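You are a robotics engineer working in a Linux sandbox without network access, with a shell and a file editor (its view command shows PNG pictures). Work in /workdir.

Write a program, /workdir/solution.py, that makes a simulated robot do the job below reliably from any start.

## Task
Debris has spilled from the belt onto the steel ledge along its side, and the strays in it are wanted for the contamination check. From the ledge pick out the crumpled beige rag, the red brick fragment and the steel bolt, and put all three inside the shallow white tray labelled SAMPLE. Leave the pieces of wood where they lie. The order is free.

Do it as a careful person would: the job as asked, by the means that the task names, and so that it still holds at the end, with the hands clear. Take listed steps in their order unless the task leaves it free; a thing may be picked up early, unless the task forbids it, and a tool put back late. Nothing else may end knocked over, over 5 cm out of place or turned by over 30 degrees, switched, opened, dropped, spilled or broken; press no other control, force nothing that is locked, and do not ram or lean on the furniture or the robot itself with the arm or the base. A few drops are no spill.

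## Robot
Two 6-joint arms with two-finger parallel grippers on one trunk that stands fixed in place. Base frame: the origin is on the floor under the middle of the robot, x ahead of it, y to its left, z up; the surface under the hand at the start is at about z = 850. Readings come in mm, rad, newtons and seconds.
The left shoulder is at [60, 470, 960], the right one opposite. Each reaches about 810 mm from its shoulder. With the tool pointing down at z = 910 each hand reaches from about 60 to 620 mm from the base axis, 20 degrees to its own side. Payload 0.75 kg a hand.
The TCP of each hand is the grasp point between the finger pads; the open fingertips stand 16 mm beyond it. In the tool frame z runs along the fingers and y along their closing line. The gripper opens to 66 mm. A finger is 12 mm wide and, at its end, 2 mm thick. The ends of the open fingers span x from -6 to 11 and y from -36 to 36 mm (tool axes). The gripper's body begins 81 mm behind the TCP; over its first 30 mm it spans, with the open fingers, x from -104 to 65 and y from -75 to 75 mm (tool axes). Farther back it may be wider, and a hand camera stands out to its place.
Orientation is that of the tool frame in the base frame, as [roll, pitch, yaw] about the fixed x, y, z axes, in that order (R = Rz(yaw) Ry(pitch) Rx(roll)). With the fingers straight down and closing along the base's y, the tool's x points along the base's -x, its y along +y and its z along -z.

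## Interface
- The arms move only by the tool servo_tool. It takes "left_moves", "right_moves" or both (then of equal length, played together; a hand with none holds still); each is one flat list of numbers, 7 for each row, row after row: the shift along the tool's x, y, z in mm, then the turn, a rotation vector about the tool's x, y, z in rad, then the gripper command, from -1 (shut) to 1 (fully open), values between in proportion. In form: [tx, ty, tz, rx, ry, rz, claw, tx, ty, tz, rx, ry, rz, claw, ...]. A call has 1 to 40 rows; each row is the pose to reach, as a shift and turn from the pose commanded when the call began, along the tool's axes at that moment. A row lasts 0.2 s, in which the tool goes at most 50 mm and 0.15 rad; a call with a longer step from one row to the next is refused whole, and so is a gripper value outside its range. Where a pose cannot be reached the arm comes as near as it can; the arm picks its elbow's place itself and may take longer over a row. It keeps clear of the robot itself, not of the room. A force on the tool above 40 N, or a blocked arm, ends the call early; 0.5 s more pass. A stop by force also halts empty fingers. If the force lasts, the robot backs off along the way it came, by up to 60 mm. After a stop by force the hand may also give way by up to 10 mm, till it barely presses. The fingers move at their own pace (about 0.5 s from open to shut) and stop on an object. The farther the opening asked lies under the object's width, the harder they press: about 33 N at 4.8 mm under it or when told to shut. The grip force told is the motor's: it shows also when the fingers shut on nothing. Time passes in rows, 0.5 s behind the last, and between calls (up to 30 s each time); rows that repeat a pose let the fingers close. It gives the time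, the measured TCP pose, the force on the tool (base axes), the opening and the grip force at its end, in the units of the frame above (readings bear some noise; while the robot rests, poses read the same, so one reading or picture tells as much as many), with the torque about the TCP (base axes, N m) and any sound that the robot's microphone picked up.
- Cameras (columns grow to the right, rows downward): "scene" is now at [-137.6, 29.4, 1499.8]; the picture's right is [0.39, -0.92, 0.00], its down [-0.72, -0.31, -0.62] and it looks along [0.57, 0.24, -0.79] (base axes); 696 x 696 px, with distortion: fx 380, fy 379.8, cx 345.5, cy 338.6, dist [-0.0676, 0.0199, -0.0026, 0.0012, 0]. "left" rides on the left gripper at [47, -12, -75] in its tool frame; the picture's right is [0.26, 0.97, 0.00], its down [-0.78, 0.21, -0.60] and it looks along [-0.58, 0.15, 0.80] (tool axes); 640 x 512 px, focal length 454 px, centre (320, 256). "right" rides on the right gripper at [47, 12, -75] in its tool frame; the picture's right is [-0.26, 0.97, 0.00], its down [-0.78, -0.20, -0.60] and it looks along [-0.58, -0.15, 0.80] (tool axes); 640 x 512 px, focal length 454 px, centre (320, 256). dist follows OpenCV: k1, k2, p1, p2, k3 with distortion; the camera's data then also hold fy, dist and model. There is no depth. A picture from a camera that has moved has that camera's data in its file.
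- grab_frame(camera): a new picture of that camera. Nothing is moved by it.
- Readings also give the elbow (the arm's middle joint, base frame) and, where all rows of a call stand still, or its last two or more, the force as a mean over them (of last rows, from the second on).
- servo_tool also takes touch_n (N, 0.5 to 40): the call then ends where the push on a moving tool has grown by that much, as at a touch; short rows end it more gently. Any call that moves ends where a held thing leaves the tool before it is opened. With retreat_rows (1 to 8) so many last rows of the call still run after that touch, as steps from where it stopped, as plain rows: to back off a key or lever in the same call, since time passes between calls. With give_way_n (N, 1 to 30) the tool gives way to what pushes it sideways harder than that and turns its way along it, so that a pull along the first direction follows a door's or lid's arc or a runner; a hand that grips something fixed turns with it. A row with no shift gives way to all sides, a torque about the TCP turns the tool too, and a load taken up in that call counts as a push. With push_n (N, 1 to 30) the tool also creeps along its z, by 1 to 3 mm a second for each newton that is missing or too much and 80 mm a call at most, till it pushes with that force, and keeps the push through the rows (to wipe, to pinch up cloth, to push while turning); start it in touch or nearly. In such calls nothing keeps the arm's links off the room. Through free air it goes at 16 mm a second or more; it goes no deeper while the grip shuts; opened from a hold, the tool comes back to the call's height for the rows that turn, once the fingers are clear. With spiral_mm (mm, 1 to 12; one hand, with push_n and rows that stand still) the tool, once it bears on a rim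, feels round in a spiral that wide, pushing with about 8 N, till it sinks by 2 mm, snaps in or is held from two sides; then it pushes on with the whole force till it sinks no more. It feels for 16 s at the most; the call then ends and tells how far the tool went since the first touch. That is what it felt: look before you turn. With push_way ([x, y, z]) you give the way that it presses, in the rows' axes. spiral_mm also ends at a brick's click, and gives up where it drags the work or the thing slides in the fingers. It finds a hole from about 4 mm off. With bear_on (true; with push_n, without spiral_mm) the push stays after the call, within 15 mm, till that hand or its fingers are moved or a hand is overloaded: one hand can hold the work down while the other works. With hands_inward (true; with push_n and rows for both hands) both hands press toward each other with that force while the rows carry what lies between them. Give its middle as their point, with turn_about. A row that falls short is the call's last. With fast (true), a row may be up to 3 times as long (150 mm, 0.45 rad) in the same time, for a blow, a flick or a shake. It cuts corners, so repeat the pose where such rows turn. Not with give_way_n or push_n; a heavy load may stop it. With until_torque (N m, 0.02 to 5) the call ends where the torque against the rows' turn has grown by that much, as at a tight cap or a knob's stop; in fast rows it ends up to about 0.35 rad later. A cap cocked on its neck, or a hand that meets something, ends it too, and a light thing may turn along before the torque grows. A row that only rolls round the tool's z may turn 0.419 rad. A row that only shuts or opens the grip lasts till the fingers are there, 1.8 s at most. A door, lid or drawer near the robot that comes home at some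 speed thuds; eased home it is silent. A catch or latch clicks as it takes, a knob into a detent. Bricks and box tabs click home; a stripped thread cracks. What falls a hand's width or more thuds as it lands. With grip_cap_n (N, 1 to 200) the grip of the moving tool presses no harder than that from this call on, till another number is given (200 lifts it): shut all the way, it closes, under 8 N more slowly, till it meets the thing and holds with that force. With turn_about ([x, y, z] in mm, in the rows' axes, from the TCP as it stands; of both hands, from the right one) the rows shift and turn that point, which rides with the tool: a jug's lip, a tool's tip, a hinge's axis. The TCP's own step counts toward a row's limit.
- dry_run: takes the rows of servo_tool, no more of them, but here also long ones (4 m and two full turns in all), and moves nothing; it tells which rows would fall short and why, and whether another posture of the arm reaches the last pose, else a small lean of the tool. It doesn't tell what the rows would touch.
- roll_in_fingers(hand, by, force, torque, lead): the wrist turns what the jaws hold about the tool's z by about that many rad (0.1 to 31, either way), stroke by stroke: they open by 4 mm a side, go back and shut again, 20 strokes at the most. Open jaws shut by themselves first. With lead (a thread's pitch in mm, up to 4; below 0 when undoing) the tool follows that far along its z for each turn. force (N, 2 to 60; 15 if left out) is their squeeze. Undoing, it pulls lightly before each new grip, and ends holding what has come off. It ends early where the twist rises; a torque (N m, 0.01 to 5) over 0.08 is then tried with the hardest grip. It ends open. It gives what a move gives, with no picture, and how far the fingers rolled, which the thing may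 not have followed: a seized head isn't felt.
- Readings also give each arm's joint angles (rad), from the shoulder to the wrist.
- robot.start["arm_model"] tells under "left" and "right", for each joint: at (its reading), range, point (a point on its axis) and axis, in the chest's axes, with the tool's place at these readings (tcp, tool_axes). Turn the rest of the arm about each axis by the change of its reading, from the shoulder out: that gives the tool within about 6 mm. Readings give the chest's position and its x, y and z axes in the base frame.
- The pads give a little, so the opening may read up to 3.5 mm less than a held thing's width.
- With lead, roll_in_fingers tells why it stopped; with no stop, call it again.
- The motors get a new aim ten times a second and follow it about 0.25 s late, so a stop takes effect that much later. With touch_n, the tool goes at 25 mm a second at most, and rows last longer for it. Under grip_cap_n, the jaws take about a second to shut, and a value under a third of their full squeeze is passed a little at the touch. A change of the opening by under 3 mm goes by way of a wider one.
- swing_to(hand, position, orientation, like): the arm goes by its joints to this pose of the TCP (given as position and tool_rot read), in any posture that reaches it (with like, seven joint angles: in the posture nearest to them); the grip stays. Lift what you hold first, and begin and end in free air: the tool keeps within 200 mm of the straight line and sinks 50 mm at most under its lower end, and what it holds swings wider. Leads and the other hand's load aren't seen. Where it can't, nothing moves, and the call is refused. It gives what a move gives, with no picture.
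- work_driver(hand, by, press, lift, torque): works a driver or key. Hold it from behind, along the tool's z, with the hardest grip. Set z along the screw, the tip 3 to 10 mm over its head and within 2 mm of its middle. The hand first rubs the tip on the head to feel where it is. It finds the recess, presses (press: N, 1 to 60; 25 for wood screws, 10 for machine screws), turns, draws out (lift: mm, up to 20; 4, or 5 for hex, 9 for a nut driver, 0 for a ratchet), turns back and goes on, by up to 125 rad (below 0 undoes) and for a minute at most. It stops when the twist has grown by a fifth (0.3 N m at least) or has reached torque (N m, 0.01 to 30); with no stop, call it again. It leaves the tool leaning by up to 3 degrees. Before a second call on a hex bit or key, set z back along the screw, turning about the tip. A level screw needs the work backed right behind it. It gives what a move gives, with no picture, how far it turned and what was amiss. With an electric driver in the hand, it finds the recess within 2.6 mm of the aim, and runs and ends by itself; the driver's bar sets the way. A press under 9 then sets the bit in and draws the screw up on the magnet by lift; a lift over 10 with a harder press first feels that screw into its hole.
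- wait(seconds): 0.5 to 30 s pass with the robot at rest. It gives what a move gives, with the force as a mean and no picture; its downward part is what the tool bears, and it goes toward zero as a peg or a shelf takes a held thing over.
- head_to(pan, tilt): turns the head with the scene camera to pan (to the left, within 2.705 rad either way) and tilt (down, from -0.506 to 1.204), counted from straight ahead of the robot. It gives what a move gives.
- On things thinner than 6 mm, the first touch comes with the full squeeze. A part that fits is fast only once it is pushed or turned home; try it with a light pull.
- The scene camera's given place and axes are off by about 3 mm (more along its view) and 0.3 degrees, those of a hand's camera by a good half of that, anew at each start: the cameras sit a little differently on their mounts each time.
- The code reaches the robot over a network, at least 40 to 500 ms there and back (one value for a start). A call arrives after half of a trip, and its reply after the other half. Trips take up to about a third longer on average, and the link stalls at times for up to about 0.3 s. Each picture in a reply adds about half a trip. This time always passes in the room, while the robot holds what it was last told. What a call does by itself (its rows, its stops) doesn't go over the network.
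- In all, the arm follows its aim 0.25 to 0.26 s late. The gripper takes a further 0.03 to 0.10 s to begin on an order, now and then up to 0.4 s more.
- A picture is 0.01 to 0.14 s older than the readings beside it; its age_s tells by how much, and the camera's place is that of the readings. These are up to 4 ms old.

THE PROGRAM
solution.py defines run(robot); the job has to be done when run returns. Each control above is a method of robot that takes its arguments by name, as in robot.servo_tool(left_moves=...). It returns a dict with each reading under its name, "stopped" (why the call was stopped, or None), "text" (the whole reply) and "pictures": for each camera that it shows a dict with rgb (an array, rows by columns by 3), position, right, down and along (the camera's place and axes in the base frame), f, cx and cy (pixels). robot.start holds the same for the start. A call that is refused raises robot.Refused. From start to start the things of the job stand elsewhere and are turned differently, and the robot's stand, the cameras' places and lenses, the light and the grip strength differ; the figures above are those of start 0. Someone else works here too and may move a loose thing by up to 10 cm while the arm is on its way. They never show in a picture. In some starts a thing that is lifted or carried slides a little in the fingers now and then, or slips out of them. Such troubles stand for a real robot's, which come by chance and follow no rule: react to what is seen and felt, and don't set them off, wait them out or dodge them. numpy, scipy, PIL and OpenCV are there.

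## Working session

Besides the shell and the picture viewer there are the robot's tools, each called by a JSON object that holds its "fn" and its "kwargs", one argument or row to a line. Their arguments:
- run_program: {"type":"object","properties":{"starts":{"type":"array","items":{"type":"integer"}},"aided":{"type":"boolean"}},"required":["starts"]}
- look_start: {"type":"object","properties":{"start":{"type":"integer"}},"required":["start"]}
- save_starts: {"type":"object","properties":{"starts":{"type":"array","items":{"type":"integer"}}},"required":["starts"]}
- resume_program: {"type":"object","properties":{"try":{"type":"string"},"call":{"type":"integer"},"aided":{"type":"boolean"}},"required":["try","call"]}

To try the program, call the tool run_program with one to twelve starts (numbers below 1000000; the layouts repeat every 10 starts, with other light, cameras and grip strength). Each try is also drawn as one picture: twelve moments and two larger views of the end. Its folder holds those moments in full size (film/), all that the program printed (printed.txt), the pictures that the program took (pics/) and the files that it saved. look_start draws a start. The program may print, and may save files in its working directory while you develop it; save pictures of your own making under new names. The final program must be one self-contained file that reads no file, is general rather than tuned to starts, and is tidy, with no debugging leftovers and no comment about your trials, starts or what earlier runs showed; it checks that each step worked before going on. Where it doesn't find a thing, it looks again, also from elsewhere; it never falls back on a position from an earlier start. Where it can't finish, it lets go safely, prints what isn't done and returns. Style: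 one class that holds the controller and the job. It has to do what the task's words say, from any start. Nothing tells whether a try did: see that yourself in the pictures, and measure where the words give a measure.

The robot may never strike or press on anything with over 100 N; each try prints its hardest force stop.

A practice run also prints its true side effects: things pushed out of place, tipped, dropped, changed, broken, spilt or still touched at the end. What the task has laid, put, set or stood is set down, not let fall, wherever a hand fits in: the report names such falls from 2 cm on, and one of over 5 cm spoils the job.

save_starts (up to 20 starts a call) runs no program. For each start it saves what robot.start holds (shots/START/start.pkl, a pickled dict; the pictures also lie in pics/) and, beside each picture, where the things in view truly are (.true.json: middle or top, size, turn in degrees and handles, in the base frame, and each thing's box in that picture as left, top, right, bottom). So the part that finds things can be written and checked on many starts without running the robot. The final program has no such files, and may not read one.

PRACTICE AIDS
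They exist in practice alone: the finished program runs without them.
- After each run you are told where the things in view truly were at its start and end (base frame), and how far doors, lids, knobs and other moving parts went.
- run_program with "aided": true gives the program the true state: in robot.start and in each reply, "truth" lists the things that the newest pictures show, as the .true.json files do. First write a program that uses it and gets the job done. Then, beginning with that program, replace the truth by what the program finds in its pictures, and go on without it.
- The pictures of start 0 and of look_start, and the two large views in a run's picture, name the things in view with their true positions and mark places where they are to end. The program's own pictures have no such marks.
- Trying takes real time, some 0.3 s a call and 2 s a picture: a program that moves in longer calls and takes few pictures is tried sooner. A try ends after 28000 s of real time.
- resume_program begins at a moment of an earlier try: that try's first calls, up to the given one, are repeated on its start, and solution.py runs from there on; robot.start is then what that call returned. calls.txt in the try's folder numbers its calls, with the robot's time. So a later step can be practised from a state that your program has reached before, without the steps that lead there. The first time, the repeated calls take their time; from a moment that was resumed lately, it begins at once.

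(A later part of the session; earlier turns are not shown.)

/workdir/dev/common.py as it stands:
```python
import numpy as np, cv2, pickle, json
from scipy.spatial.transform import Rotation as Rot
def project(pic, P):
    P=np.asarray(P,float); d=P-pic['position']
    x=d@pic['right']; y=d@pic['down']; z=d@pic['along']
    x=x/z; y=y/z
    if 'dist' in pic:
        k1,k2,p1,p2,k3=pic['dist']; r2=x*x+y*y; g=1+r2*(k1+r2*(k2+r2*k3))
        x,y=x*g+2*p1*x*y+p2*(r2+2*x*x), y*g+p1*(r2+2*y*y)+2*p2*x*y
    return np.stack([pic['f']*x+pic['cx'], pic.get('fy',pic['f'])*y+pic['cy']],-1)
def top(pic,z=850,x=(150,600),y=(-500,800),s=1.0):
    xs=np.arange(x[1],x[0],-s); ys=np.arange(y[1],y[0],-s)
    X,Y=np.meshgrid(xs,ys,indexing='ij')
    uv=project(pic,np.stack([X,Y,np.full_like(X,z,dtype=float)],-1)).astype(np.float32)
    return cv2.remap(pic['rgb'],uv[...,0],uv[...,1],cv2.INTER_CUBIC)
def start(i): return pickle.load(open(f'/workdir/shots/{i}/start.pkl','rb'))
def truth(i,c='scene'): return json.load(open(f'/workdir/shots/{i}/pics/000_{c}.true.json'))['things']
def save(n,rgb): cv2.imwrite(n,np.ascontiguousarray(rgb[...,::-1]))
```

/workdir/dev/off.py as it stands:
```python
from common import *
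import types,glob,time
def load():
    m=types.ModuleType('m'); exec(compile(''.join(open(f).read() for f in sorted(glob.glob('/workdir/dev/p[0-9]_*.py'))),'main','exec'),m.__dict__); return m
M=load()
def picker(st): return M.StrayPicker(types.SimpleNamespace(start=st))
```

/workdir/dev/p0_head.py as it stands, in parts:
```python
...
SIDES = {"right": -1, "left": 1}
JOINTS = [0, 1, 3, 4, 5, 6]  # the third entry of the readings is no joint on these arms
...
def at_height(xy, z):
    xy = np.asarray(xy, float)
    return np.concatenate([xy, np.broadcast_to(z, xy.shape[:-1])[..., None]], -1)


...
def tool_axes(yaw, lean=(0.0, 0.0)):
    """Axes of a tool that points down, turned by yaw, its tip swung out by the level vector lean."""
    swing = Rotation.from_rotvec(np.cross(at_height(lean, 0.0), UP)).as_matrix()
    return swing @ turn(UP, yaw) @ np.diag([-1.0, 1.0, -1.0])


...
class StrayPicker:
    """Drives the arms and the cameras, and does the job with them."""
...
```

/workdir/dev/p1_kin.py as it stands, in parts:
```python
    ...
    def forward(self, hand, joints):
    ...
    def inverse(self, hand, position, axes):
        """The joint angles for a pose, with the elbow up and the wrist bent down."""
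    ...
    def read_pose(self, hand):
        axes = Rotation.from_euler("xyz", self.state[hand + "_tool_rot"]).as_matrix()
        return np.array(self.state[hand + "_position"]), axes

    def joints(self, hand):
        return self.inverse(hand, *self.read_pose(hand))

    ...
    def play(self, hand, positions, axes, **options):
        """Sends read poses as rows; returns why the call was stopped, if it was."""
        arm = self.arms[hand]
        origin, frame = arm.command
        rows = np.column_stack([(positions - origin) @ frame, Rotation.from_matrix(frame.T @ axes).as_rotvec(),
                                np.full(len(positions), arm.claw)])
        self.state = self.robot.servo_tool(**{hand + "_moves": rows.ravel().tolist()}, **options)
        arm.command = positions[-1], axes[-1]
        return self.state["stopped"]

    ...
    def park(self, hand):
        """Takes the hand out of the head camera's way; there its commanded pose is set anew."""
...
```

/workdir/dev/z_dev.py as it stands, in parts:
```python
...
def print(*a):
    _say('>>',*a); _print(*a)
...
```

```bash
cd /workdir; cut -c1-230 runs/007_start1/trace.txt | sed -n 1,140p
```

```text
[1 5s] move right [ 290. -470. 1110.] miss [ 3.9 -1.7 -2.2] 1.2deg lag [[0.0, 0.0, 0.2, -1.1, 0.0, 0.0], [1.4, -0.9, 0.0, 0.0, 0.3, 1.4]]
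[3 9s] move left [ 290.  470. 1110.] miss [ 3.9 -0.5 -1.3] 0.6deg lag [[0.0, 0.0, 0.4, 0.0, 0.0, 0.0], [0.3, -0.8, 0.0, 0.0, 0.2, 0.4]]
[7 13s] move right [ 390. -430. 1090.] miss [-5.8 -1.  -4.7] 2.5deg lag [[0.1, 0.3, 0.2, -0.1, 0.0, 0.0], [1.4, -0.9, -1.2, 0.0, -0.2, -0.5]]
[10 20s] move right [ 320. -250. 1090.] miss [2.6 1.7 1.1] 0.5deg lag [[0.3, -0.0, 0.2, -0.1, 0.0, 0.2], [1.4, -0.9, -0.7, 0.0, 0.1, -0.5]]
[12 22s] move right [ 430. -220. 1000.] miss [-9.4  8.8 -2.8] 2.1deg lag [[0.3, -0.0, 0.2, -0.1, 0.0, 0.2], [-0.2, -0.9, -1.2, 0.0, -0.1, -0.1]]
[14 25s] move right [ 370.  -80. 1000.] miss [ 0.   1.5 -0.4] 0.5deg lag [[0.2, 0.1, 0.2, -0.1, 0.6, 0.1], [-0.2, -0.9, -1.4, 0.0, -0.1, -0.1]]
[16 29s] move right [ 300.  -60. 1060.] miss [  1.8   2.1 -10. ] 1.6deg lag [[0.3, 0.1, 0.2, -0.0, -0.1, 0.4], [-0.2, -2.6, -0.6, 0.0, -0.1, -0.1]]
[18 32s] move right [ 400. -350. 1000.] miss [-0.8  0.1  4.4] 0.4deg lag [[0.3, 0.1, 0.5, -0.0, -0.1, 0.4], [-0.3, -2.1, -0.6, 0.1, -0.5, -0.1]]
[20 37s] move right [ 290. -470. 1110.] miss [-4.1 -0.2 -4.4] 0.3deg lag [[0.3, 0.1, -1.0, -0.2, 0.4, 0.4], [-0.0, -1.3, -0.6, 0.1, -0.5, -0.0]]
[22 40s] move left [ 390.  430. 1090.] miss [-5.2  1.  -3.7] 1.4deg lag [[0.1, 0.2, 0.4, -0.1, 0.0, 0.0], [0.3, -0.8, -0.9, 0.0, -0.3, -0.1]]
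[25 46s] move left [ 320.  250. 1090.] miss [ 1.7 -0.9 -0.6] 0.1deg lag [[0.2, -0.1, 0.4, -0.1, 0.0, 0.2], [0.3, -0.8, -0.7, 0.0, -0.2, -0.1]]
[27 48s] move left [ 430.  220. 1000.] miss [-3.5 -2.3 -0.9] 0.4deg lag [[0.2, 0.0, 0.4, -0.1, 0.0, 0.2], [-0.2, -0.8, -1.1, 0.0, -0.2, -0.3]]
[29 51s] move left [ 370.   80. 1000.] miss [ 0.3 -2.3 -1.6] 0.5deg lag [[-0.0, -0.4, 0.4, -0.1, 0.0, 0.2], [-0.2, -0.8, -0.6, 0.2, -0.2, -0.3]]
[31 55s] move left [ 300.   60. 1060.] miss [  4.1  -0.8 -15.6] 1.9deg lag [[0.3, -0.4, 0.4, -0.0, 0.0, 0.4], [-0.2, -2.7, -0.6, 0.2, -0.2, -0.3]]
[33 59s] move left [ 400.  350. 1000.] miss [-1.6  1.6  4.2] 0.8deg lag [[0.3, -0.4, 0.1, -0.0, 0.0, 0.4], [-0.2, -1.8, -0.6, 0.2, -0.2, 0.0]]
[35 63s] move left [ 290.  470. 1110.] miss [-2.8  0.2 -1.7] 0.2deg lag [[0.3, -0.4, -0.7, 0.1, 0.2, 0.4], [-0.2, -1.2, -0.6, 0.2, -0.2, -0.2]]
[36 64s] adjust n 1797 scene 551 gap 0.20 R [-1.9  0.1 -0.4  3.6 -1.  -1.2] L [-1.5  0.1 -0.4  4.2 -2.6  1.6] mounts [ 1.8 -4.   2.2] [-0.3 -2.   0.4] [ 0.  -1.4 -3. ]
[38 71s] find_tray True [330.5, 148.5, 1.59] fit 0.53
[38 71s] find_ledge [223. 513.]
[40 75s] find_tray True [330.5, 149.0, 1.59] fit 0.53
[40 75s] find brick scene [268.  -90.3] n2246 in False
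[40 75s] find bolt scene [464.6 -75.6] n548 in False score 0.53
[40 75s] find rag scene [369.6 434.9] n24248 in False
[40 75s] plan_grasp right c2.3 p[272. -93. 866.] lean 0 ytilt 0 roll -0.9 op 66.0 w 47 off [0. 0.]
[40 75s] plan_release right c4.3 p[314.  57. 876.] lean 11 ytilt 7 roll 2.5
[40 75s] plan_grasp left c11.4 p[270. -86. 868.] lean 14 ytilt 2 roll 2.9 op 66.0 w 49 off [0. 0.]
[40 75s] plan_release left c1.5 p[315.  60. 880.] lean 0 ytilt 0 roll -0.4
[41 81s] grip right 66 -> 66.1 at [ 295.  -465.7 1109.8]
[42 86s] move right [ 285. -120.  969.] miss [-2.8  0.7 -3.3] 0.5deg lag [[0.1, 0.1, -1.0, -0.2, 0.4, 0.4], [-0.0, -1.3, -1.3, -0.3, 0.2, -0.3]]
[43 86s] find brick right [269.9 -86.9] n2475 in False
[43 86s] plan_grasp right c3.0 p[274. -89. 866.] lean 0 ytilt 0 roll -0.9 op 66.0 w 50 off [0. 0.]
[44 88s] grip right 66 -> 66.1 at [ 282.7 -118.3  966.2]
[45 90s] move right [274. -89. 969.] miss [0.9 0.2 0.9] 0.3deg lag [[0.3, 0.2, -1.0, -0.2, 0.5, 0.6], [-0.0, -1.3, -1.2, -0.4, 0.2, -0.3]]
[46 91s] move right [274. -89. 940.] miss [0.8 4.  3.1] 0.5deg lag [[0.1, -0.2, 0.1, -0.2, 0.5, 0.1], [-0.0, -1.3, -1.2, -0.4, -0.2, -0.3]]
[47 93s] move right [274. -89. 917.] miss [-1.3  0.1 -0.3] 0.5deg lag [[0.1, -0.0, -0.2, -0.1, 0.5, 0.1], [-0.0, -1.3, -1.2, -0.4, 0.0, 0.1]]
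[48 94s] move right [274. -89. 903.] miss [-0.2  0.7  1.1] 0.4deg lag [[0.1, -0.0, 0.0, -0.1, 0.5, 0.1], [-0.0, -1.3, -1.2, -0.4, -0.1, 0.1]]
[49 95s] move right [274. -89. 895.] miss [-0.2  0.2 -0.4] 0.4deg lag [[0.1, -0.0, -0.1, -0.1, 0.5, 0.1], [-0.0, -1.3, -1.2, -0.4, 0.1, 0.1]]
[50 95s] still_there True
[51 98s] play right {'touch_n': 4.0} stopped in row 10 (right hand): the force on the tool changed by as much as was asked; the commanded pose now lies on the row's line, as far along as the tool got at [274.2 -90.1 864.6] F [2.9,
[51 98s] lower right left -1.4 at [274.2 -90.1 864.6]
[52 100s] grip right 0 -> 50.0 at [274.  -90.  864.7]
[53 102s] move right [274. -90. 969.] miss [0.2 0.1 0.6] 0.3deg lag [[0.1, -0.0, -0.1, -0.1, 0.0, 0.1], [-0.0, -1.5, -0.8, -0.4, 0.1, 0.1]]
[53 102s] plan_release right c4.7 p[314.  57. 876.] lean 11 ytilt 7 roll 2.5
[56 117s] move right [314.  57. 975.] miss [ 0.2 -1.   5.7] 0.5deg lag [[0.1, 0.5, -0.1, -0.1, -0.2, 0.3], [-0.0, -1.5, -0.6, -0.2, 0.1, 0.1]]
[57 117s] find_tray True [330.5, 147.5, 1.59] fit 0.45
[58 119s] move right [314.  57. 975.] miss [-1.4 -0.4  2. ] 0.4deg lag [[0.1, 0.6, -0.1, -0.3, -0.2, 0.3], [-0.0, -1.5, -0.6, -0.2, 0.1, 0.1]]
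[59 121s] move right [314.  57. 951.] miss [-1.4  0.2  4.2] 0.4deg lag [[0.1, 0.6, 0.9, -0.3, -0.2, 0.5], [-0.0, -1.6, -0.6, -0.2, -1.0, 0.1]]
[60 122s] move right [314.  57. 928.] miss [-1.4 -1.1 -3.5] 0.3deg lag [[0.1, 0.6, -0.2, -0.3, -0.2, 0.4], [-0.0, -1.6, -0.6, -0.3, -0.1, 0.1]]
[61 124s] move right [314.  57. 914.] miss [-0.7 -1.   0.3] 0.3deg lag [[0.1, 0.8, -0.6, -0.3, -0.2, 0.4], [-0.0, -1.6, -0.6, -0.4, -0.1, 0.4]]
[62 125s] move right [314.  57. 906.] miss [-0.   0.7  0.9] 0.3deg lag [[0.1, 0.6, 0.0, -0.3, -0.2, 0.4], [-0.0, -1.6, -0.6, -0.4, -0.5, 0.4]]
[63 126s] play right {'touch_n': 4.0} stopped in row 3 (right hand): the force on the tool changed by as much as was asked; the commanded pose now lies on the row's line, as far along as the tool got at [312.7  56.7 905.2] F [-10.
[64 128s] play right {'touch_n': 6.0} stopped in row 4 (right hand): the force on the tool changed by as much as was asked; the commanded pose now lies on the row's line, as far along as the tool got at [312.8  56.3 905.2] F [-9.5
[65 129s] play right {'touch_n': 8.0} stopped in row 3 (right hand): the force on the tool changed by as much as was asked; the commanded pose now lies on the row's line, as far along as the tool got at [312.9  56.8 904.3] F [-4.5
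[66 130s] play right {'touch_n': 10.0} stopped in row 4 (right hand): the force on the tool changed by as much as was asked; the commanded pose now lies on the row's line, as far along as the tool got at [312.9  56.6 904.4] F [-9.
[66 130s] lower right left 27.9 at [312.9  56.6 904.4]
[67 131s] grip right 64 -> 63.9 at [313.2  56.  905.4]
[68 133s] move right [313.  56. 973.] miss [-0.3  1.9  3.5] 0.3deg lag [[0.1, 0.6, 0.0, -0.4, -1.2, 0.4], [-0.0, -1.6, 1.2, -0.4, -0.5, 0.4]]
[69 134s] grip right 66 -> 63.9 at [312.7  58.1 977.7]
[70 134s] find brick right [318.1  55.4] n2507 in True
[72 145s] move right [ 295. -465. 1112.] miss [ 2.4 -1.7  3.1] 2.0deg lag [[0.1, 0.6, 0.1, -1.2, -0.2, 0.4], [1.2, -1.0, 1.2, -0.4, -0.5, 1.1]]
[75 147s] find_tray True [330.5, 148.5, 1.59] fit 0.53
[75 147s] find brick scene [318.6  53.6] n2235 in True
[75 147s] find bolt scene [464.9 -75.1] n575 in False score 0.53
[75 147s] find rag scene [369.8 434.8] n24197 in False
[75 147s] plan_grasp right c1.3 p[465. -76. 868.] lean 5 ytilt 4 roll 0.1 op 34 w 11 off [0. 0.]
[75 147s] plan_release right c10.9 p[255.  45. 873.] lean 0 ytilt 0 roll -1.9
[75 147s] plan_grasp left None
[76 151s] grip right 66 -> 63.9 at [ 294.9 -465.6 1111.9]
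[77 156s] move right [441. -94. 972.] miss [ -3.8  -4.4 -19.7] 2.1deg lag [[0.1, 0.1, 0.1, -1.2, -0.2, -0.0], [1.2, -1.0, -1.7, -0.1, 0.8, 1.1]]
[78 156s] find bolt right [465. -76.] n533 in False score 0.46
[78 156s] plan_grasp right c1.2 p[464. -77. 867.] lean 5 ytilt 1 roll 0.2 op 34 w 10 off [0. 0.]
[79 158s] grip right 34 -> 34.1 at [437.6 -97.2 951.8]
[80 160s] move right [464. -77. 970.] miss [ 2.   1.8 -0.8] 0.7deg lag [[0.2, 0.0, 0.1, -1.2, 0.6, 0.1], [1.2, -1.0, -1.6, -0.2, 0.8, 1.1]]
[81 162s] move right [464. -77. 932.] miss [-3.2 -3.3 -6.4] 1.4deg lag [[0.2, 0.0, -0.7, -1.2, 0.6, -0.0], [1.2, -1.2, -1.6, -0.0, 0.4, 1.1]]
[82 164s] move right [464. -77. 909.] miss [ 2.5 -1.9  0.5] 1.2deg lag [[0.2, -0.2, -0.3, -1.2, 0.6, -0.0], [1.2, -1.2, -1.6, -0.0, 0.0, 1.1]]
[83 165s] move right [464. -77. 895.] miss [ 2.6 -1.9 -0.5] 1.3deg lag [[0.2, -0.5, 0.1, -1.2, 0.6, -0.0], [1.2, -1.2, -1.6, -0.0, -0.2, 1.1]]
[84 166s] move right [464. -77. 887.] miss [ 2.4 -2.2  1.8] 1.4deg lag [[0.2, -0.5, 0.4, -1.2, 0.6, -0.0], [1.2, -1.2, -1.6, -0.0, -0.6, 1.1]]
[85 168s] move right [464. -77. 912.] miss [ 3.5 -0.9 -2.4] 1.4deg lag [[0.2, -0.5, 0.4, -0.2, -0.2, -0.0], [1.2, -1.2, -0.2, -0.0, -0.6, 1.1]]
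[86 170s] move right [464. -77. 896.] miss [-0.6 -1.8 -8.4] 1.4deg lag [[0.2, -0.5, -0.4, 0.3, -0.2, -0.0], [1.2, -1.2, -0.2, -0.0, 0.2, 1.1]]
[87 171s] move right [464. -77. 887.] miss [-2.   1.3  0.6] 1.2deg lag [[0.2, -0.5, -0.4, -0.2, -0.2, -0.0], [1.2, -1.2, -0.2, -0.0, -0.1, 0.0]]
[88 172s] move right [464. -77. 912.] miss [ -2.9  -0.  -13.1] 1.2deg lag [[0.2, -0.5, -0.4, -0.2, 0.3, -0.0], [1.2, -1.2, -1.0, -0.3, -0.1, -0.1]]
[89 174s] move right [464. -77. 896.] miss [-6.   6.7 -1. ] 1.0deg lag [[0.2, -0.5, -0.0, -0.2, 0.3, -0.0], [1.2, -1.5, -1.0, -0.2, -0.3, -0.0]]
[90 175s] move right [464. -77. 887.] miss [-5.9  7.9  4.1] 1.1deg lag [[0.2, -0.5, 0.6, -0.2, 0.3, -0.0], [1.2, -1.5, -1.0, -0.2, -0.7, -0.0]]
[91 175s] still_there True
[92 177s] play right {'touch_n': 4.0} stopped in row 7 (right hand): the force on the tool changed by as much as was asked; the commanded pose now lies on the row's line, as far along as the tool got at [457.7 -69.8 879.7] F [-9.7
[93 179s] play right {'touch_n': 6.0} stopped in row 3 (right hand): the force on the tool changed by as much as was asked; the commanded pose now lies on the row's line, as far along as the tool got at [457.2 -69.6 879.8] F [-6.6
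[94 180s] play right {'touch_n': 8.0} stopped in row 3 (right hand): the force on the tool changed by as much as was asked; the commanded pose now lies on the row's line, as far along as the tool got at [456.6 -70.3 879.3] F [-14.
[94 180s] lower right left 12.5 at [456.6 -70.3 879.3]
>> The bolt: the fingers landed on something
[95 182s] move right [457. -70. 970.] miss [ 0.2  1.4 11.5] 0.4deg lag [[0.2, -0.5, 0.6, -0.2, -2.9, -0.0], [1.2, -1.5, 2.9, -0.2, -0.7, -0.0]]
[96 187s] move right [ 295. -465. 1112.] miss [ 7.8  5.6 11.8] 2.9deg lag [[0.2, -0.5, 2.9, 0.1, -2.5, -0.0], [-0.4, -1.7, 2.9, -0.2, -0.7, -0.2]]
[99 189s] find_tray True [330.5, 148.5, 1.59] fit 0.53
[99 189s] find brick scene [318.6  53.6] n2235 in True
[99 189s] find bolt scene [464.6 -75.6] n548 in False score 0.53
[99 189s] find rag scene [369.9 434.7] n24169 in False
[99 189s] plan_grasp right c1.3 p[465. -77. 868.] lean 5 ytilt 4 roll 0.1 op 34 w 11 off [0. 0.]
[99 189s] plan_release right c10.5 p[255.  45. 873.] lean 0 ytilt 0 roll -1.9
[99 189s] plan_grasp left None
[100 193s] grip right 66 -> 66.1 at [ 296.1 -465.  1111.3]
[101 198s] move right [440. -94. 972.] miss [ -7.4  -7.6 -18.7] 2.8deg lag [[0.2, -0.3, 2.9, 0.1, -2.5, 0.0], [-0.4, -1.7, -0.8, -0.0, 0.0, -0.2]]
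[102 198s] find bolt right [464.3 -77.1] n573 in False score 0.45
[102 198s] plan_grasp right c1.2 p[463. -78. 867.] lean 5 ytilt 1 roll 0.2 op 34 w 11 off [0. 0.]
[103 200s] grip right 34 -> 33.8 at [ 433.2 -101.8  953.2]
[104 202s] move right [463. -78. 970.] miss [5.4 6.8 1.5] 2.6deg lag [[0.1, -0.2, 2.9, 0.1, 0.0, 0.2], [-0.4, -1.7, -0.9, -0.1, 0.0, -0.2]]
[105 204s] move right [463. -78. 932.] miss [ -7.7  -7.  -14.3] 2.7deg lag [[0.1, -0.2, 0.2, 0.1, 0.0, 0.0], [-0.4, -1.7, -0.9, -0.1, -0.0, -0.2]]
[106 205s] move right [463. -78. 909.] miss [-1.3  0.  -1.8] 0.5deg lag [[0.1, -0.5, 0.3, 0.1, 0.0, 0.0], [-0.4, -1.7, -0.9, -0.1, -0.3, -0.1]]
[107 207s] move right [463. -78. 895.] miss [-0.5  0.8 -0.9] 0.2deg lag [[0.1, -0.7, 0.5, 0.1, 0.0, 0.0], [-0.4, -1.7, -0.9, -0.1, -0.5, -0.1]]
[108 208s] move right [463. -78. 887.] miss [-0.5  0.6 -1.1] 0.1deg lag [[0.1, -0.7, 0.4, 0.1, 0.0, 0.0], [-0.4, -1.7, -0.9, -0.1, -0.4, -0.1]]
[109 208s] still_there True
[110 211s] play right {'touch_n': 4.0} stopped in row 9 (right hand): the force on the tool changed by as much as was asked; the commanded pose now lies on the row's line, as far along as the tool got at [462.8 -77.5 865.7] F [-2.
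[110 211s] lower right left -1.2 at [462.8 -77.5 865.7]
[111 212s] grip right 0 -> 6.5 at [460.3 -80.1 867. ]
[112 215s] move right [460. -80. 970.] miss [ 0.4  1.9 14. ] 0.6deg lag [[0.1, -0.7, 0.4, 0.1, -2.9, 0.0], [-0.4, -2.9, 2.9, -0.1, -0.4, 0.5]]
[112 215s] plan_release right c0.3 p[ 270. -105.  869.] lean 0 ytilt 0 roll 0.0
[113 222s] move right [ 270. -105.  972.] miss [ 0.3 -0.7 17.3] 1.1deg lag [[0.2, -0.7, 2.1, 0.1, -2.9, 0.0], [-0.4, -1.7, 2.9, -0.1, -2.5, -0.1]]
[114 222s] find_tray True [330.5, 147.0, 1.59] fit 0.53
[115 224s] move right [ 270. -105.  972.] miss [-1.9 -0.7  8.7] 1.0deg lag [[0.2, -0.7, 2.0, 0.1, -2.9, 0.0], [-0.4, -1.7, 2.9, -0.1, -2.8, 0.0]]
[116 225s] move right [ 270. -105.  944.] miss [-0.8  0.7  9.3] 1.4deg lag [[0.2, 0.6, 1.9, 0.1, -2.9, 0.0], [-0.4, -1.7, 2.9, -0.1, -2.6, 0.0]]
[117 227s] move right [ 270. -105.  921.] miss [-2.4 -2.1 -1.5] 0.3deg lag [[0.2, 1.0, 0.9, 0.1, -2.9, 0.0], [-0.4, -1.7, 2.9, -0.1, -2.1, 0.0]]
[118 228s] move right [ 270. -105.  907.] miss [-1.5 -0.   0.6] 0.7deg lag [[0.2, 0.9, 0.9, 0.1, -2.9, 0.0], [-0.4, -1.7, 2.9, -0.1, -2.9, 0.0]]
[119 229s] move right [ 270. -105.  899.] miss [0.5 3.5 3.3] 0.8deg lag [[0.2, 1.0, 1.4, 0.1, -2.9, 0.1], [-0.4, -1.7, 2.9, -0.1, -2.7, 0.0]]
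[120 231s] move right [ 270. -105.  924.] miss [-3.2 -8.  -6.4] 1.0deg lag [[0.2, 1.0, 1.4, 0.1, -2.3, 0.1], [-0.1, -1.2, 2.9, -0.1, -2.7, 0.0]]
[121 233s] move right [ 270. -105.  908.] miss [-4. -7. -7.] 1.3deg lag [[0.3, 1.1, 1.4, 0.1, -2.3, 0.1], [-0.1, -1.2, 2.9, -0.1, -2.5, 0.0]]
[122 234s] move right [ 270. -105.  899.] miss [-6.  -7.5 -7. ] 1.5deg lag [[0.2, 1.3, 1.4, 0.1, -2.3, 0.1], [-0.1, -1.2, 2.9, -0.1, -2.4, 0.0]]
[123 236s] move right [ 270. -105.  924.] miss [ -6.6  -9.4 -11. ] 2.3deg lag [[0.2, 1.3, 1.4, 0.1, -2.4, -0.0], [-0.1, -1.4, 0.9, -0.1, -2.4, 0.0]]
[124 237s] move right [ 270. -105.  908.] miss [-1.4 -2.1 -3.8] 0.8deg lag [[0.2, 0.9, 1.4, 0.1, -2.4, -0.0], [-0.1, -1.4, 0.6, -0.1, -2.6, 0.0]]
[125 238s] move right [ 270. -105.  899.] miss [0.3 0.2 0.8] 0.1deg lag [[0.2, 1.0, 1.5, 0.1, -2.4, -0.0], [-0.1, -1.4, 0.6, -0.1, -2.7, 0.0]]
[126 241s] play right {'touch_n': 4.0} stopped in row 12 (right hand): the force on the tool changed by as much as was asked; the commanded pose now lies on the row's line, as far along as the tool got at [ 270.7 -104.5  865. ] F 
[126 241s] lower right left -4.2 at [ 270.7 -104.5  865. ]
[127 242s] grip right 20 -> 20.5 at [ 270.1 -104.2  865. ]
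[128 245s] move right [ 270. -104.  969.] miss [ 2.7  3.6 -5.9] 1.6deg lag [[0.2, 1.0, 1.5, 0.1, 0.2, -0.0], [-0.1, -1.6, -0.4, -0.1, -2.7, 0.0]]
[129 246s] grip right 66 -> 65.5 at [ 272.9 -100.4  966.2]
[130 246s] find bolt right [273.4 -97.9] n578 in False score 0.48
[131 252s] move right [ 295. -465. 1112.] miss [-9.9  0.  -5.1] 1.3deg lag [[0.2, 1.0, -0.8, -1.0, 0.1, -0.0], [1.1, 0.0, -0.4, -0.1, -2.7, 0.9]]
[134 253s] find_tray True [330.5, 149.0, 1.59] fit 0.53
[134 253s] find brick scene [318.5  53.6] n2241 in True
[134 253s] find bolt scene [ 268.1 -103.6] n572 in False score 0.55
[134 253s] find rag scene [369.7 434.9] n24239 in False
[134 253s] plan_grasp right c0.9 p[ 268. -104.  866.] lean 0 ytilt 0 roll 0.0 op 34 w 11 off [0. 0.]
[134 253s] plan_release right c9.8 p[268. 101. 874.] lean 17 ytilt -16 roll -1.9
```

View /workdir/runs/007_start1/film.png

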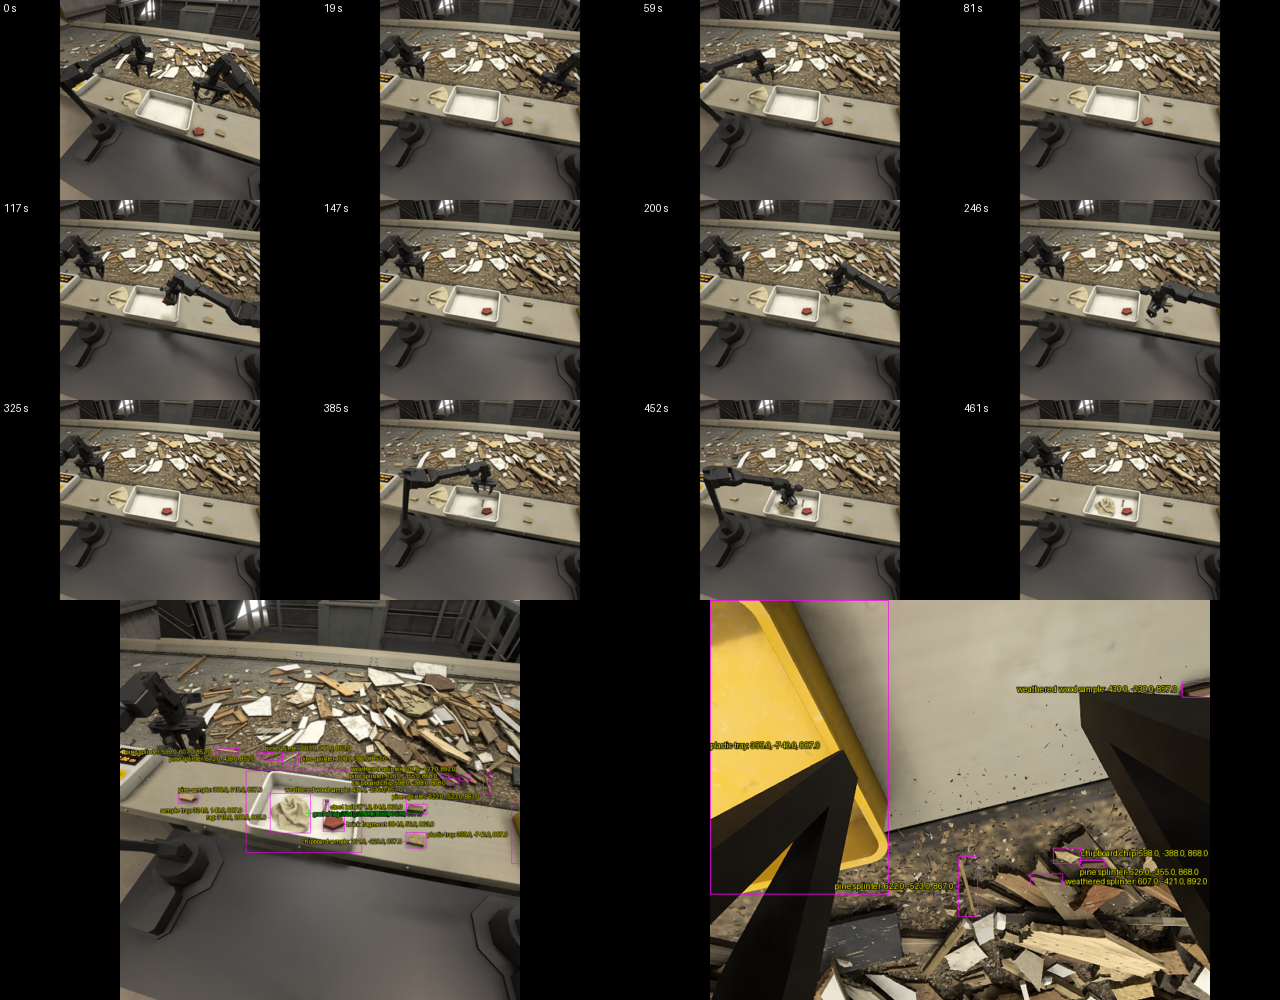

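```bash
cd /workdir/dev; cat > lg.py <<'EOF'
from off import *
def load_run(run):
    st,log=pickle.load(open(f'/workdir/runs/{run}/log.pkl','rb'))
    for n,kw,y in log:
        if isinstance(y,dict) and y.get('pictures'):
            for p in y['pictures'].values(): p['rgb']=cv2.imdecode(p['rgb'],1)
    return st,log
np.set_printoptions(suppress=True,linewidth=220,precision=2)
EOF
python3 - <<'EOF'
from lg import *
st,log=load_run('007_start1')
for k in (1,2,63,64,72,73):
    n,kw,y=log[k-1]; print(k,n,{a:(b if not a.endswith('moves') else len(b)//7) for a,b in kw.items()}); print('   ',y['text'][:330].replace('\n',' | '))
for k in list(range(49,53))+list(range(58,69))+list(range(90,96))+list(range(108,113)):
    n,kw,y=log[k-1]
    if n=='servo_tool': print(k,'pos',y['right_position'],'F',y['right_contact_force'],'T',y['right_torque'],'q',np.degrees(y['right_joint angles'])[M.JOINTS].round(1))
EOF
```

```text
1 servo_tool {'right_moves': 24}
    time: 5.4 | left_position: [363.8, 316.1, 1112.5] | left_tool_rot: [3.138, -0.009, 3.14] | left_contact_force: [-3.0, 1.2, -3.2] | left_torque: [-0.18, -0.28, 0.01] | left_opening: 66.0 | left_gripper_force: 0.1 | left_joint angles: [0.468, -0.044, 0.0, 1.447, 0.002, 1.747, 0.466] | left_elbow: [100.7, 449.5, 1262.8] | right_position: [294.0, -47
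2 swing_to {'hand': 'right', 'position': [290.1, -470.1, 1110.0], 'orientation': [3.141592653589793, 0.0, 3.141592653589793], 'like': [-0.024, -0.396, 0.0, 1.808, 0.021, 1.737, -0.024]}
    time: 6.2 | left_position: [363.8, 316.2, 1112.5] | left_tool_rot: [3.138, -0.009, 3.14] | left_contact_force: [-1.5, 0.6, -2.6] | left_torque: [-0.18, -0.24, -0.04] | left_opening: 66.0 | left_gripper_force: 0.1 | left_joint angles: [0.468, -0.044, 0.0, 1.447, 0.002, 1.747, 0.466] | left_elbow: [100.7, 449.5, 1262.8] | right_position: [293.1, -4
63 servo_tool {'right_moves': 13, 'touch_n': 4.0}
    time: 126.0 | left_position: [289.6, 470.2, 1108.0] | left_tool_rot: [3.138, -0.009, -3.14] | left_contact_force: [-0.4, 0.0, -0.5] | left_torque: [-0.01, -0.01, -0.03] | left_opening: 66.0 | left_gripper_force: 0.0 | left_joint angles: [0.002, -0.408, 0.0, 1.815, -0.003, 1.744, 0.003] | left_elbow: [-5.8, 473.3, 1258.1] | right_position: [303.9,
64 servo_tool {'right_moves': 12, 'touch_n': 6.0}
    time: 127.5 | left_position: [289.6, 470.2, 1108.0] | left_tool_rot: [3.138, -0.009, -3.14] | left_contact_force: [-0.2, -0.2, -1.0] | left_torque: [-0.01, -0.08, -0.01] | left_opening: 66.0 | left_gripper_force: 0.1 | left_joint angles: [0.002, -0.408, 0.0, 1.815, -0.003, 1.744, 0.003] | left_elbow: [-5.8, 473.3, 1258.1] | right_position: [304.0
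72 servo_tool {'right_moves': 22}
    time: 145.3 | left_position: [289.6, 470.2, 1107.9] | left_tool_rot: [3.138, -0.01, -3.14] | left_contact_force: [-0.8, -0.6, 0.7] | left_torque: [0.0, 0.04, -0.02] | left_opening: 66.0 | left_gripper_force: 0.1 | left_joint angles: [0.002, -0.407, 0.0, 1.815, -0.003, 1.744, 0.003] | left_elbow: [-5.8, 473.3, 1258.1] | right_position: [292.4, -47
73 swing_to {'hand': 'right', 'position': [290.1, -470.1, 1110.0], 'orientation': [3.141592653589793, 0.0, 3.141592653589793], 'like': [-0.023, -0.422, 0.0, 1.81, 0.017, 1.724, -0.014]}
    time: 146.1 | left_position: [289.6, 470.2, 1107.9] | left_tool_rot: [3.138, -0.01, -3.14] | left_contact_force: [-0.2, 0.1, 1.0] | left_torque: [-0.03, -0.02, 0.03] | left_opening: 66.0 | left_gripper_force: 0.1 | left_joint angles: [0.002, -0.407, 0.0, 1.815, -0.003, 1.744, 0.003] | left_elbow: [-5.8, 473.3, 1258.1] | right_position: [290.5, -4
49 pos [269.0, -92.4, 893.8] F [1.3, 3.3, 6.0] T [-0.34, 0.26, -0.02] q [ 62.6  21.   93.7  -3.6  66.6 -54.5]
51 pos [268.8, -93.2, 863.9] F [2.9, 3.5, 3.9] T [0.02, 0.18, 0.02] q [ 62.5  23.5  96.1  -3.8  61.7 -54.3]
52 pos [268.6, -93.1, 864.0] F [-1.5, -3.1, -0.7] T [0.25, -0.25, 0.06] q [ 62.5  23.5  96.1  -3.7  61.7 -54.3]
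58 pos [304.0, 55.8, 975.8] F [0.4, 0.0, 4.8] T [-0.15, -0.03, 0.03] q [ 66.3  42.3  42.   -3.4  85.6 145.2]
59 pos [303.8, 56.3, 954.0] F [10.7, 25.8, 5.1] T [-0.37, 0.24, 0.0] q [ 66.3  42.1  46.4  -3.3  81.4 145.3]
60 pos [303.6, 55.0, 923.3] F [12.1, 26.8, 2.9] T [-0.38, 0.23, 0.02] q [ 66.3  41.9  52.8  -3.5  75.2 145.5]
61 pos [304.2, 55.2, 913.2] F [-3.6, -6.9, 1.5] T [-0.09, 0.05, -0.07] q [ 66.3  42.2  54.1  -3.6  73.6 145.2]
62 pos [304.7, 56.9, 905.8] F [0.2, 0.6, 4.2] T [-0.38, 0.17, -0.03] q [ 66.3  42.9  54.1  -3.6  72.8 145.1]
63 pos [303.9, 55.7, 903.6] F [-10.1, -21.9, -6.6] T [0.29, -0.21, 0.03] q [ 66.3  43.1  54.2  -3.5  73.1 145.1]
64 pos [304.0, 55.3, 903.6] F [-9.5, -21.8, -5.6] T [0.35, -0.25, 0.01] q [ 66.3  43.2  54.1  -3.6  73.3 145.2]
65 pos [304.1, 55.8, 902.7] F [-4.5, -7.7, -4.0] T [0.35, -0.23, 0.0] q [ 66.3  43.2  54.3  -3.6  72.9 145.2]
66 pos [304.1, 55.6, 902.8] F [-9.8, -21.2, -6.6] T [0.33, -0.23, -0.01] q [ 66.3  43.2  54.3  -3.5  73.  145.2]
67 pos [304.4, 55.0, 903.9] F [-10.0, -22.4, -4.9] T [0.39, -0.12, 0.06] q [ 66.3  43.2  54.   -3.7  73.4 145.2]
68 pos [304.6, 57.0, 975.4] F [-3.1, -8.1, -9.0] T [0.36, -0.12, -0.01] q [ 66.3  43.7  39.3  -3.5  87.5 145.3]
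90 pos [450.1, -68.0, 889.8] F [11.7, 10.9, 3.8] T [-0.29, 0.27, -0.06] q [47.1 44.  54.8 -3.7 77.7  9.3]
92 pos [449.5, -68.8, 878.6] F [-9.7, -11.1, -3.6] T [0.34, -0.19, 0.01] q [47.2 44.1 56.8 -3.8 75.5  9.3]
93 pos [449.0, -68.6, 878.7] F [-6.6, -6.4, -2.3] T [0.22, -0.37, 0.05] q [47.2 44.1 56.7 -3.7 75.6  9.3]
94 pos [448.5, -69.3, 878.2] F [-14.5, -15.4, -4.2] T [0.24, -0.3, 0.0] q [47.2 44.1 56.8 -3.7 75.7  9.3]
95 pos [449.2, -67.8, 980.3] F [-11.1, -12.9, -10.0] T [0.3, -0.24, 0.02] q [47.2 44.4 36.7 -3.7 95.8  9.1]
108 pos [454.8, -76.3, 884.6] F [6.2, 5.4, 6.7] T [-0.21, 0.3, -0.02] q [46.1 43.8 56.1 -3.5 76.9  9.3]
110 pos [454.6, -76.3, 864.6] F [-2.2, -2.5, -2.2] T [0.35, -0.22, 0.02] q [46.2 44.4 58.9 -3.7 73.   9.6]
111 pos [452.2, -79.1, 866.0] F [-13.1, -15.2, -0.3] T [0.23, -0.3, 0.01] q [46.2 44.4 58.6 -3.7 74.5  9.6]
112 pos [453.1, -77.1, 983.2] F [-12.2, -11.4, -10.4] T [0.27, -0.31, -0.01] q [46.3 43.7 37.3 -3.7 96.4  9. ]
```

```bash
cd /workdir; ls runs/007_start1/film runs/007_start1/pics | grep -v json | tr '\n' ' '; sed -n 56,72p runs/007_start1/calls.txt; cut -c1-130 runs/007_start1/trace.txt | sed -n 141,300p | grep -v ' move '
```

```text
runs/007_start1/film: 00_0s.png 01_19s.png 02_59s.png 03_81s.png 04_117s.png 05_147s.png 06_200s.png 07_246s.png 08_325s.png 09_385s.png 10_452s.png 11_461s.png  runs/007_start1/pics: 000_left.png 000_right.png 000_scene.png 008_scene.png 010_right.png 014_right.png 016_right.png 019_right.png 021_right.png 024_right.png 029_left.png 033_left.png 035_left.png 038_left.png 040_left.png 043_left.png 048_scene.png 050_scene.png 054_right.png 063_right.png 073_scene.png 088_right.png 094_scene.png 098_right.png 113_right.png 122_scene.png 125_right.png 133_right.png 139_scene.png 157_right.png 161_scene.png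 164_right.png 179_right.png 185_scene.png 202_right.png 206_scene.png 210_left.png 218_left.png 225_scene.png 239_left.png 243_scene.png 246_scene.png 258_scene.png 263_scene.png 283_scene.png 56 117.3 s servo_tool
57 117.3 s grab_frame
58 119.3 s servo_tool
59 120.6 s servo_tool
60 122.2 s servo_tool
61 123.8 s servo_tool
62 125.0 s servo_tool
63 126.0 s servo_tool
64 127.5 s servo_tool
65 128.7 s servo_tool
66 130.0 s servo_tool
67 131.2 s servo_tool
68 133.4 s servo_tool
69 134.4 s servo_tool
70 134.5 s grab_frame
71 140.3 s servo_tool
72 145.3 s servo_tool
[134 253s] plan_grasp left c7.7 p[274. -89. 869.] lean 14 ytilt -7 roll 2.2 op 34 w 11 off [0. 0.]
[134 253s] plan_release left c1.5 p[390. 105. 882.] lean 0 ytilt 0 roll 0.8
[135 258s] grip right 66 -> 65.5 at [ 293.7 -465.7 1109.3]
[137 263s] find bolt right [ 271.  -101.9] n558 in False score 0.52
[137 263s] plan_grasp right c0.9 p[ 271. -102.  866.] lean 0 ytilt 0 roll 0.0 op 34 w 11 off [0. 0.]
[138 266s] grip right 34 -> 33.8 at [ 255.7 -122.8  959.6]
[150 281s] still_there True
[151 284s] play right {'touch_n': 4.0} stopped in row 9 (right hand): the force on the tool changed by as much as was asked; the c
[151 284s] lower right left -0.9 at [267.  -98.8 865.1]
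[152 285s] grip right 0 -> 6.7 at [ 266.2 -100.7  865.2]
[153 288s] plan_release right c0.1 p[ 270. -105.  866.] lean 0 ytilt 0 roll 0.0
[156 292s] find_tray True [331.0, 147.5, 1.59] fit 0.51
[168 312s] play right {'touch_n': 4.0} stopped in row 11 (right hand): the force on the tool changed by as much as was asked; the 
[168 312s] lower right left -1.2 at [264.1 -99.8 864.8]
[169 314s] grip right 21 -> 20.8 at [264.4 -99.9 864.8]
[171 317s] grip right 66 -> 66.0 at [264.9 -96.2 970.5]
[172 317s] find bolt right [265.5 -95. ] n571 in False score 0.49
[176 325s] find_tray True [330.5, 148.5, 1.59] fit 0.53
[176 325s] find brick scene [318.5  53.6] n2249 in True
[176 325s] find bolt scene [ 259.9 -100.9] n574 in False score 0.55
[176 325s] find rag scene [369.7 434.9] n24259 in False
[176 325s] plan_grasp right c1.0 p[ 260. -101.  866.] lean 0 ytilt 0 roll -0.0 op 34 w 11 off [0. 0.]
[176 325s] plan_release right c9.9 p[268. 101. 874.] lean 17 ytilt -16 roll -1.9
[176 325s] plan_grasp left c6.5 p[261. -91. 871.] lean 14 ytilt -13 roll 2.4 op 34 w 11 off [0. 0.]
[176 325s] plan_release left c0.7 p[390.  90. 878.] lean 0 ytilt 0 roll 0.8
[177 330s] grip left 66 -> 66.0 at [ 299.9  462.  1110. ]
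[180 340s] find bolt left [ 265.  -106.5] n558 in False score 0.52
[180 340s] plan_grasp left c7.3 p[264. -93. 869.] lean 14 ytilt -7 roll 2.2 op 34 w 11 off [-4.5  2.5]
[181 342s] grip left 34 -> 34.2 at [259.  -91.7 976.2]
[187 350s] still_there True
[188 353s] play left {'touch_n': 4.0} stopped in row 8 (left hand): the force on the tool changed by as much as was asked; the com
[188 353s] lower left left -2.4 at [264.9 -91.2 866.8]
[189 354s] grip left 0 -> 6.5 at [263.9 -89.3 867.2]
[190 357s] plan_release left c1.8 p[390.  90. 881.] lean 0 ytilt 0 roll 0.8
[193 364s] find_tray True [330.5, 149.5, 1.59] fit 0.49
[202 380s] play left {'touch_n': 4.0} stopped in row 13 (left hand): the force on the tool changed by as much as was asked; the co
[202 380s] lower left left -9.2 at [391.4  89.5 872.3]
[203 381s] grip left 21 -> 20.6 at [391.2  89.8 872.5]
[205 385s] grip left 66 -> 65.8 at [392.7  89.  966.7]
[206 385s] find bolt left [389.  92.] n570 in True score 0.45
[210 391s] find_tray True [330.5, 148.5, 1.59] fit 0.53
[210 391s] find brick scene [318.5  53.6] n2239 in True
[210 391s] find bolt scene [384.5  93.5] n574 in True score 0.50
[210 391s] find rag scene [369.8 435. ] n24272 in False
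[210 391s] plan_grasp right None
[210 391s] plan_grasp left c0.1 p[372. 432. 866.] lean 0 ytilt 0 roll 0.1 op 66.0 w 5 off [0. 0.]
[210 391s] plan_release left c0.0 p[330. 180. 878.] lean 0 ytilt 0 roll 0.1
[211 395s] grip left 66 -> 65.8 at [ 298.9  461.8 1109.6]
[213 398s] find rag scene [369.6 434.6] n23895 in False
[213 398s] plan_grasp left c0.0 p[372. 432. 866.] lean 0 ytilt 0 roll 0.1 op 66.0 w 5 off [0. 0.]
[214 400s] grip left 66 -> 65.8 at [385.4 428.9 971. ]
[225 414s] still_there True
[226 419s] play left {'touch_n': 4.0} stopped in row 16 (left hand): the force on the tool changed by as much as was asked; the co
[226 419s] lower left left 2.2 at [373.6 432.9 868.2]
[227 420s] grip left 0 -> 3.1 at [373.  433.2 868.4]
[228 425s] plan_release left c0.0 p[330. 180. 878.] lean 0 ytilt 0 roll 0.1
[230 429s] find_tray True [330.5, 148.5, 1.59] fit 0.45
[242 451s] play left {'touch_n': 4.0} stopped in row 10 (left hand): the force on the tool changed by as much as was asked; the co
[242 451s] lower left left -11.5 at [333.  180.8 872.5]
[243 452s] grip left 48 -> 47.7 at [332.9 180.6 872.6]
[249 461s] find_tray True [330.5, 149.5, 1.59] fit 0.56
[249 461s] find brick scene [318.5  53.5] n2253 in True
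[249 461s] find bolt scene [384.5  93.5] n574 in True score 0.50
[249 461s] find rag scene [323.3 203.8] n15696 in True
>> The brick, the bolt and the rag are in the tray.
```

```bash
cd /workdir/dev; cat p0_head.py p1_kin.py > ../solution.py; cat >> ../solution.py <<'EOF'

import pickle
def run(robot):
    c=StrayPicker(robot); L=[]
    def rec(tag,h,aim): L.append((tag,h,aim,c.joints(h),np.array(c.state[h+'_joint angles'])[JOINTS],c.state[h+'_contact_force'],c.state[h+'_torque'],c.arms[h].command[0],c.read_pose(h)[0]))
    def go(tag,h,aim,waits=2):
        arm=c.arms[h]; start=c.inverse(h,*arm.command)
        n=int(abs(aim-start).max()/0.05)+3
        s=np.linspace(0,1,n+1)[1:,None]; s=s*s*(3-2*s)
        P,A=c.forward(h,start+s*(aim-start))
        for k in range(0,n,20): c.play(h,P[k:k+20],A[k:k+20])
        rec(tag,h,aim)
        for _ in range(waits):
            c.state=robot.wait(seconds=0.5); rec('wait',h,aim)
    for h in SIDES: c.park(h)
    h='right'
    rng=np.random.default_rng(1)
    for r,a,lean in ((400,0.9,0),(540,0.9,0),(590,1.1,0.25),(300,0.2,0)):
        d=np.array([np.cos(a),np.sin(a)]); xy=np.array([60,-470])+r*d; ax=tool_axes(0.3,lean*d)
        for z in (1010,990,970,950,970,990): go('z',h,c.inverse(h,at_height(xy,z),ax))
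    d=np.array([np.cos(0.6),np.sin(0.6)]); q=c.inverse(h,at_height(np.array([60,-470])+480*d,1000),tool_axes(0.0))
    go('z',h,q)
    for j in (0,1,2,4):
        for step in [1]*8+[-1]*12+[1]*4:
            q=q.copy(); q[j]+=np.radians(0.35 if j in (1,2) else 0.15)*step; go(f'j{j}',h,q,0)
    pickle.dump(L,open('exp.pkl','wb'))
EOF
```

```text
(no output)
```

{"fn": "run_program", "kwargs": {
  "starts": [1],
  "aided": true
}}

```text
start 1: the program ran to its end; ended at 227 s after 178 calls; force stops 0; side effects: none; picture: runs/008_start1/film.png
truly, at the start (base frame, mm): brick fragment middle [262.0, -90.0, 859.0], turned 125.0 degrees; sample tray middle [324.0, 149.0, 887.0], turned 91.0 degrees; steel bolt middle [456.0, -76.0, 856.0], turned 38.0 degrees; rag middle [353.0, 448.0, 861.0], its own corners [[345.0, 475.0, 851.0], [293.0, 423.0, 851.0], [259.0, 393.0, 851.0], [485.0, 457.0, 851.0]], 46% lying open; chipboard sample middle [301.0, -220.0, 857.0], turned -90.0 degrees; weathered wood sample middle [430.0, -230.0, 857.0], turned -90.0 degrees; pine splinter middle [608.0, 300.0, 853.0], turned -34.0 degrees; pine splinter middle [607.0, 377.0, 853.0], turned -48.0 degrees; pine splinter middle [612.0, 438.0, 852.0], turned -66.0 degrees; pine sample middle [300.0, 610.0, 857.0], turned -90.0 degrees; plaster lump middle [624.0, 142.0, 856.0], turned -47.0 degrees; pine splinter middle [654.0, 480.0, 852.0], turned -38.0 degrees; plaster lump middle [641.0, -60.0, 869.0], turned -62.0 degrees; weathered offcut middle [639.0, -69.0, 857.0], turned -136.0 degrees; plaster lump middle [651.0, 0.0, 869.0], turned -149.0 degrees
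truly, at the end (base frame, mm): brick fragment middle [262.0, -90.0, 859.0], turned 125.0 degrees; sample tray middle [324.0, 149.0, 887.0], turned 91.0 degrees; steel bolt middle [456.0, -76.0, 856.0], turned 38.0 degrees; rag middle [353.0, 448.0, 861.0], its own corners [[345.0, 475.0, 851.0], [293.0, 423.0, 851.0], [259.0, 393.0, 851.0], [485.0, 457.0, 851.0]], 46% lying open; weathered wood sample middle [430.0, -230.0, 857.0], turned -90.0 degrees; chipboard sample middle [301.0, -220.0, 857.0], turned -90.0 degrees; weathered splinter middle [620.0, -243.0, 865.0], turned -117.0 degrees; plaster lump middle [646.0, -149.0, 854.0], turned -155.0 degrees; chipboard piece middle [647.0, -233.0, 856.0], turned -66.0 degrees; pine splinter middle [658.0, -255.0, 865.0], turned -127.0 degrees; pine splinter middle [658.0, -102.0, 867.0], turned -158.0 degrees; weathered offcut middle [639.0, -69.0, 857.0], turned -136.0 degrees; plaster lump middle [641.0, -60.0, 869.0], turned -62.0 degrees; pine splinter middle [626.0, -355.0, 868.0], turned -103.0 degrees; chipboard chip middle [598.0, -388.0, 868.0], turned -130.0 degrees; chipboard chip middle [707.0, -194.0, 890.0], turned -71.0 degrees
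```

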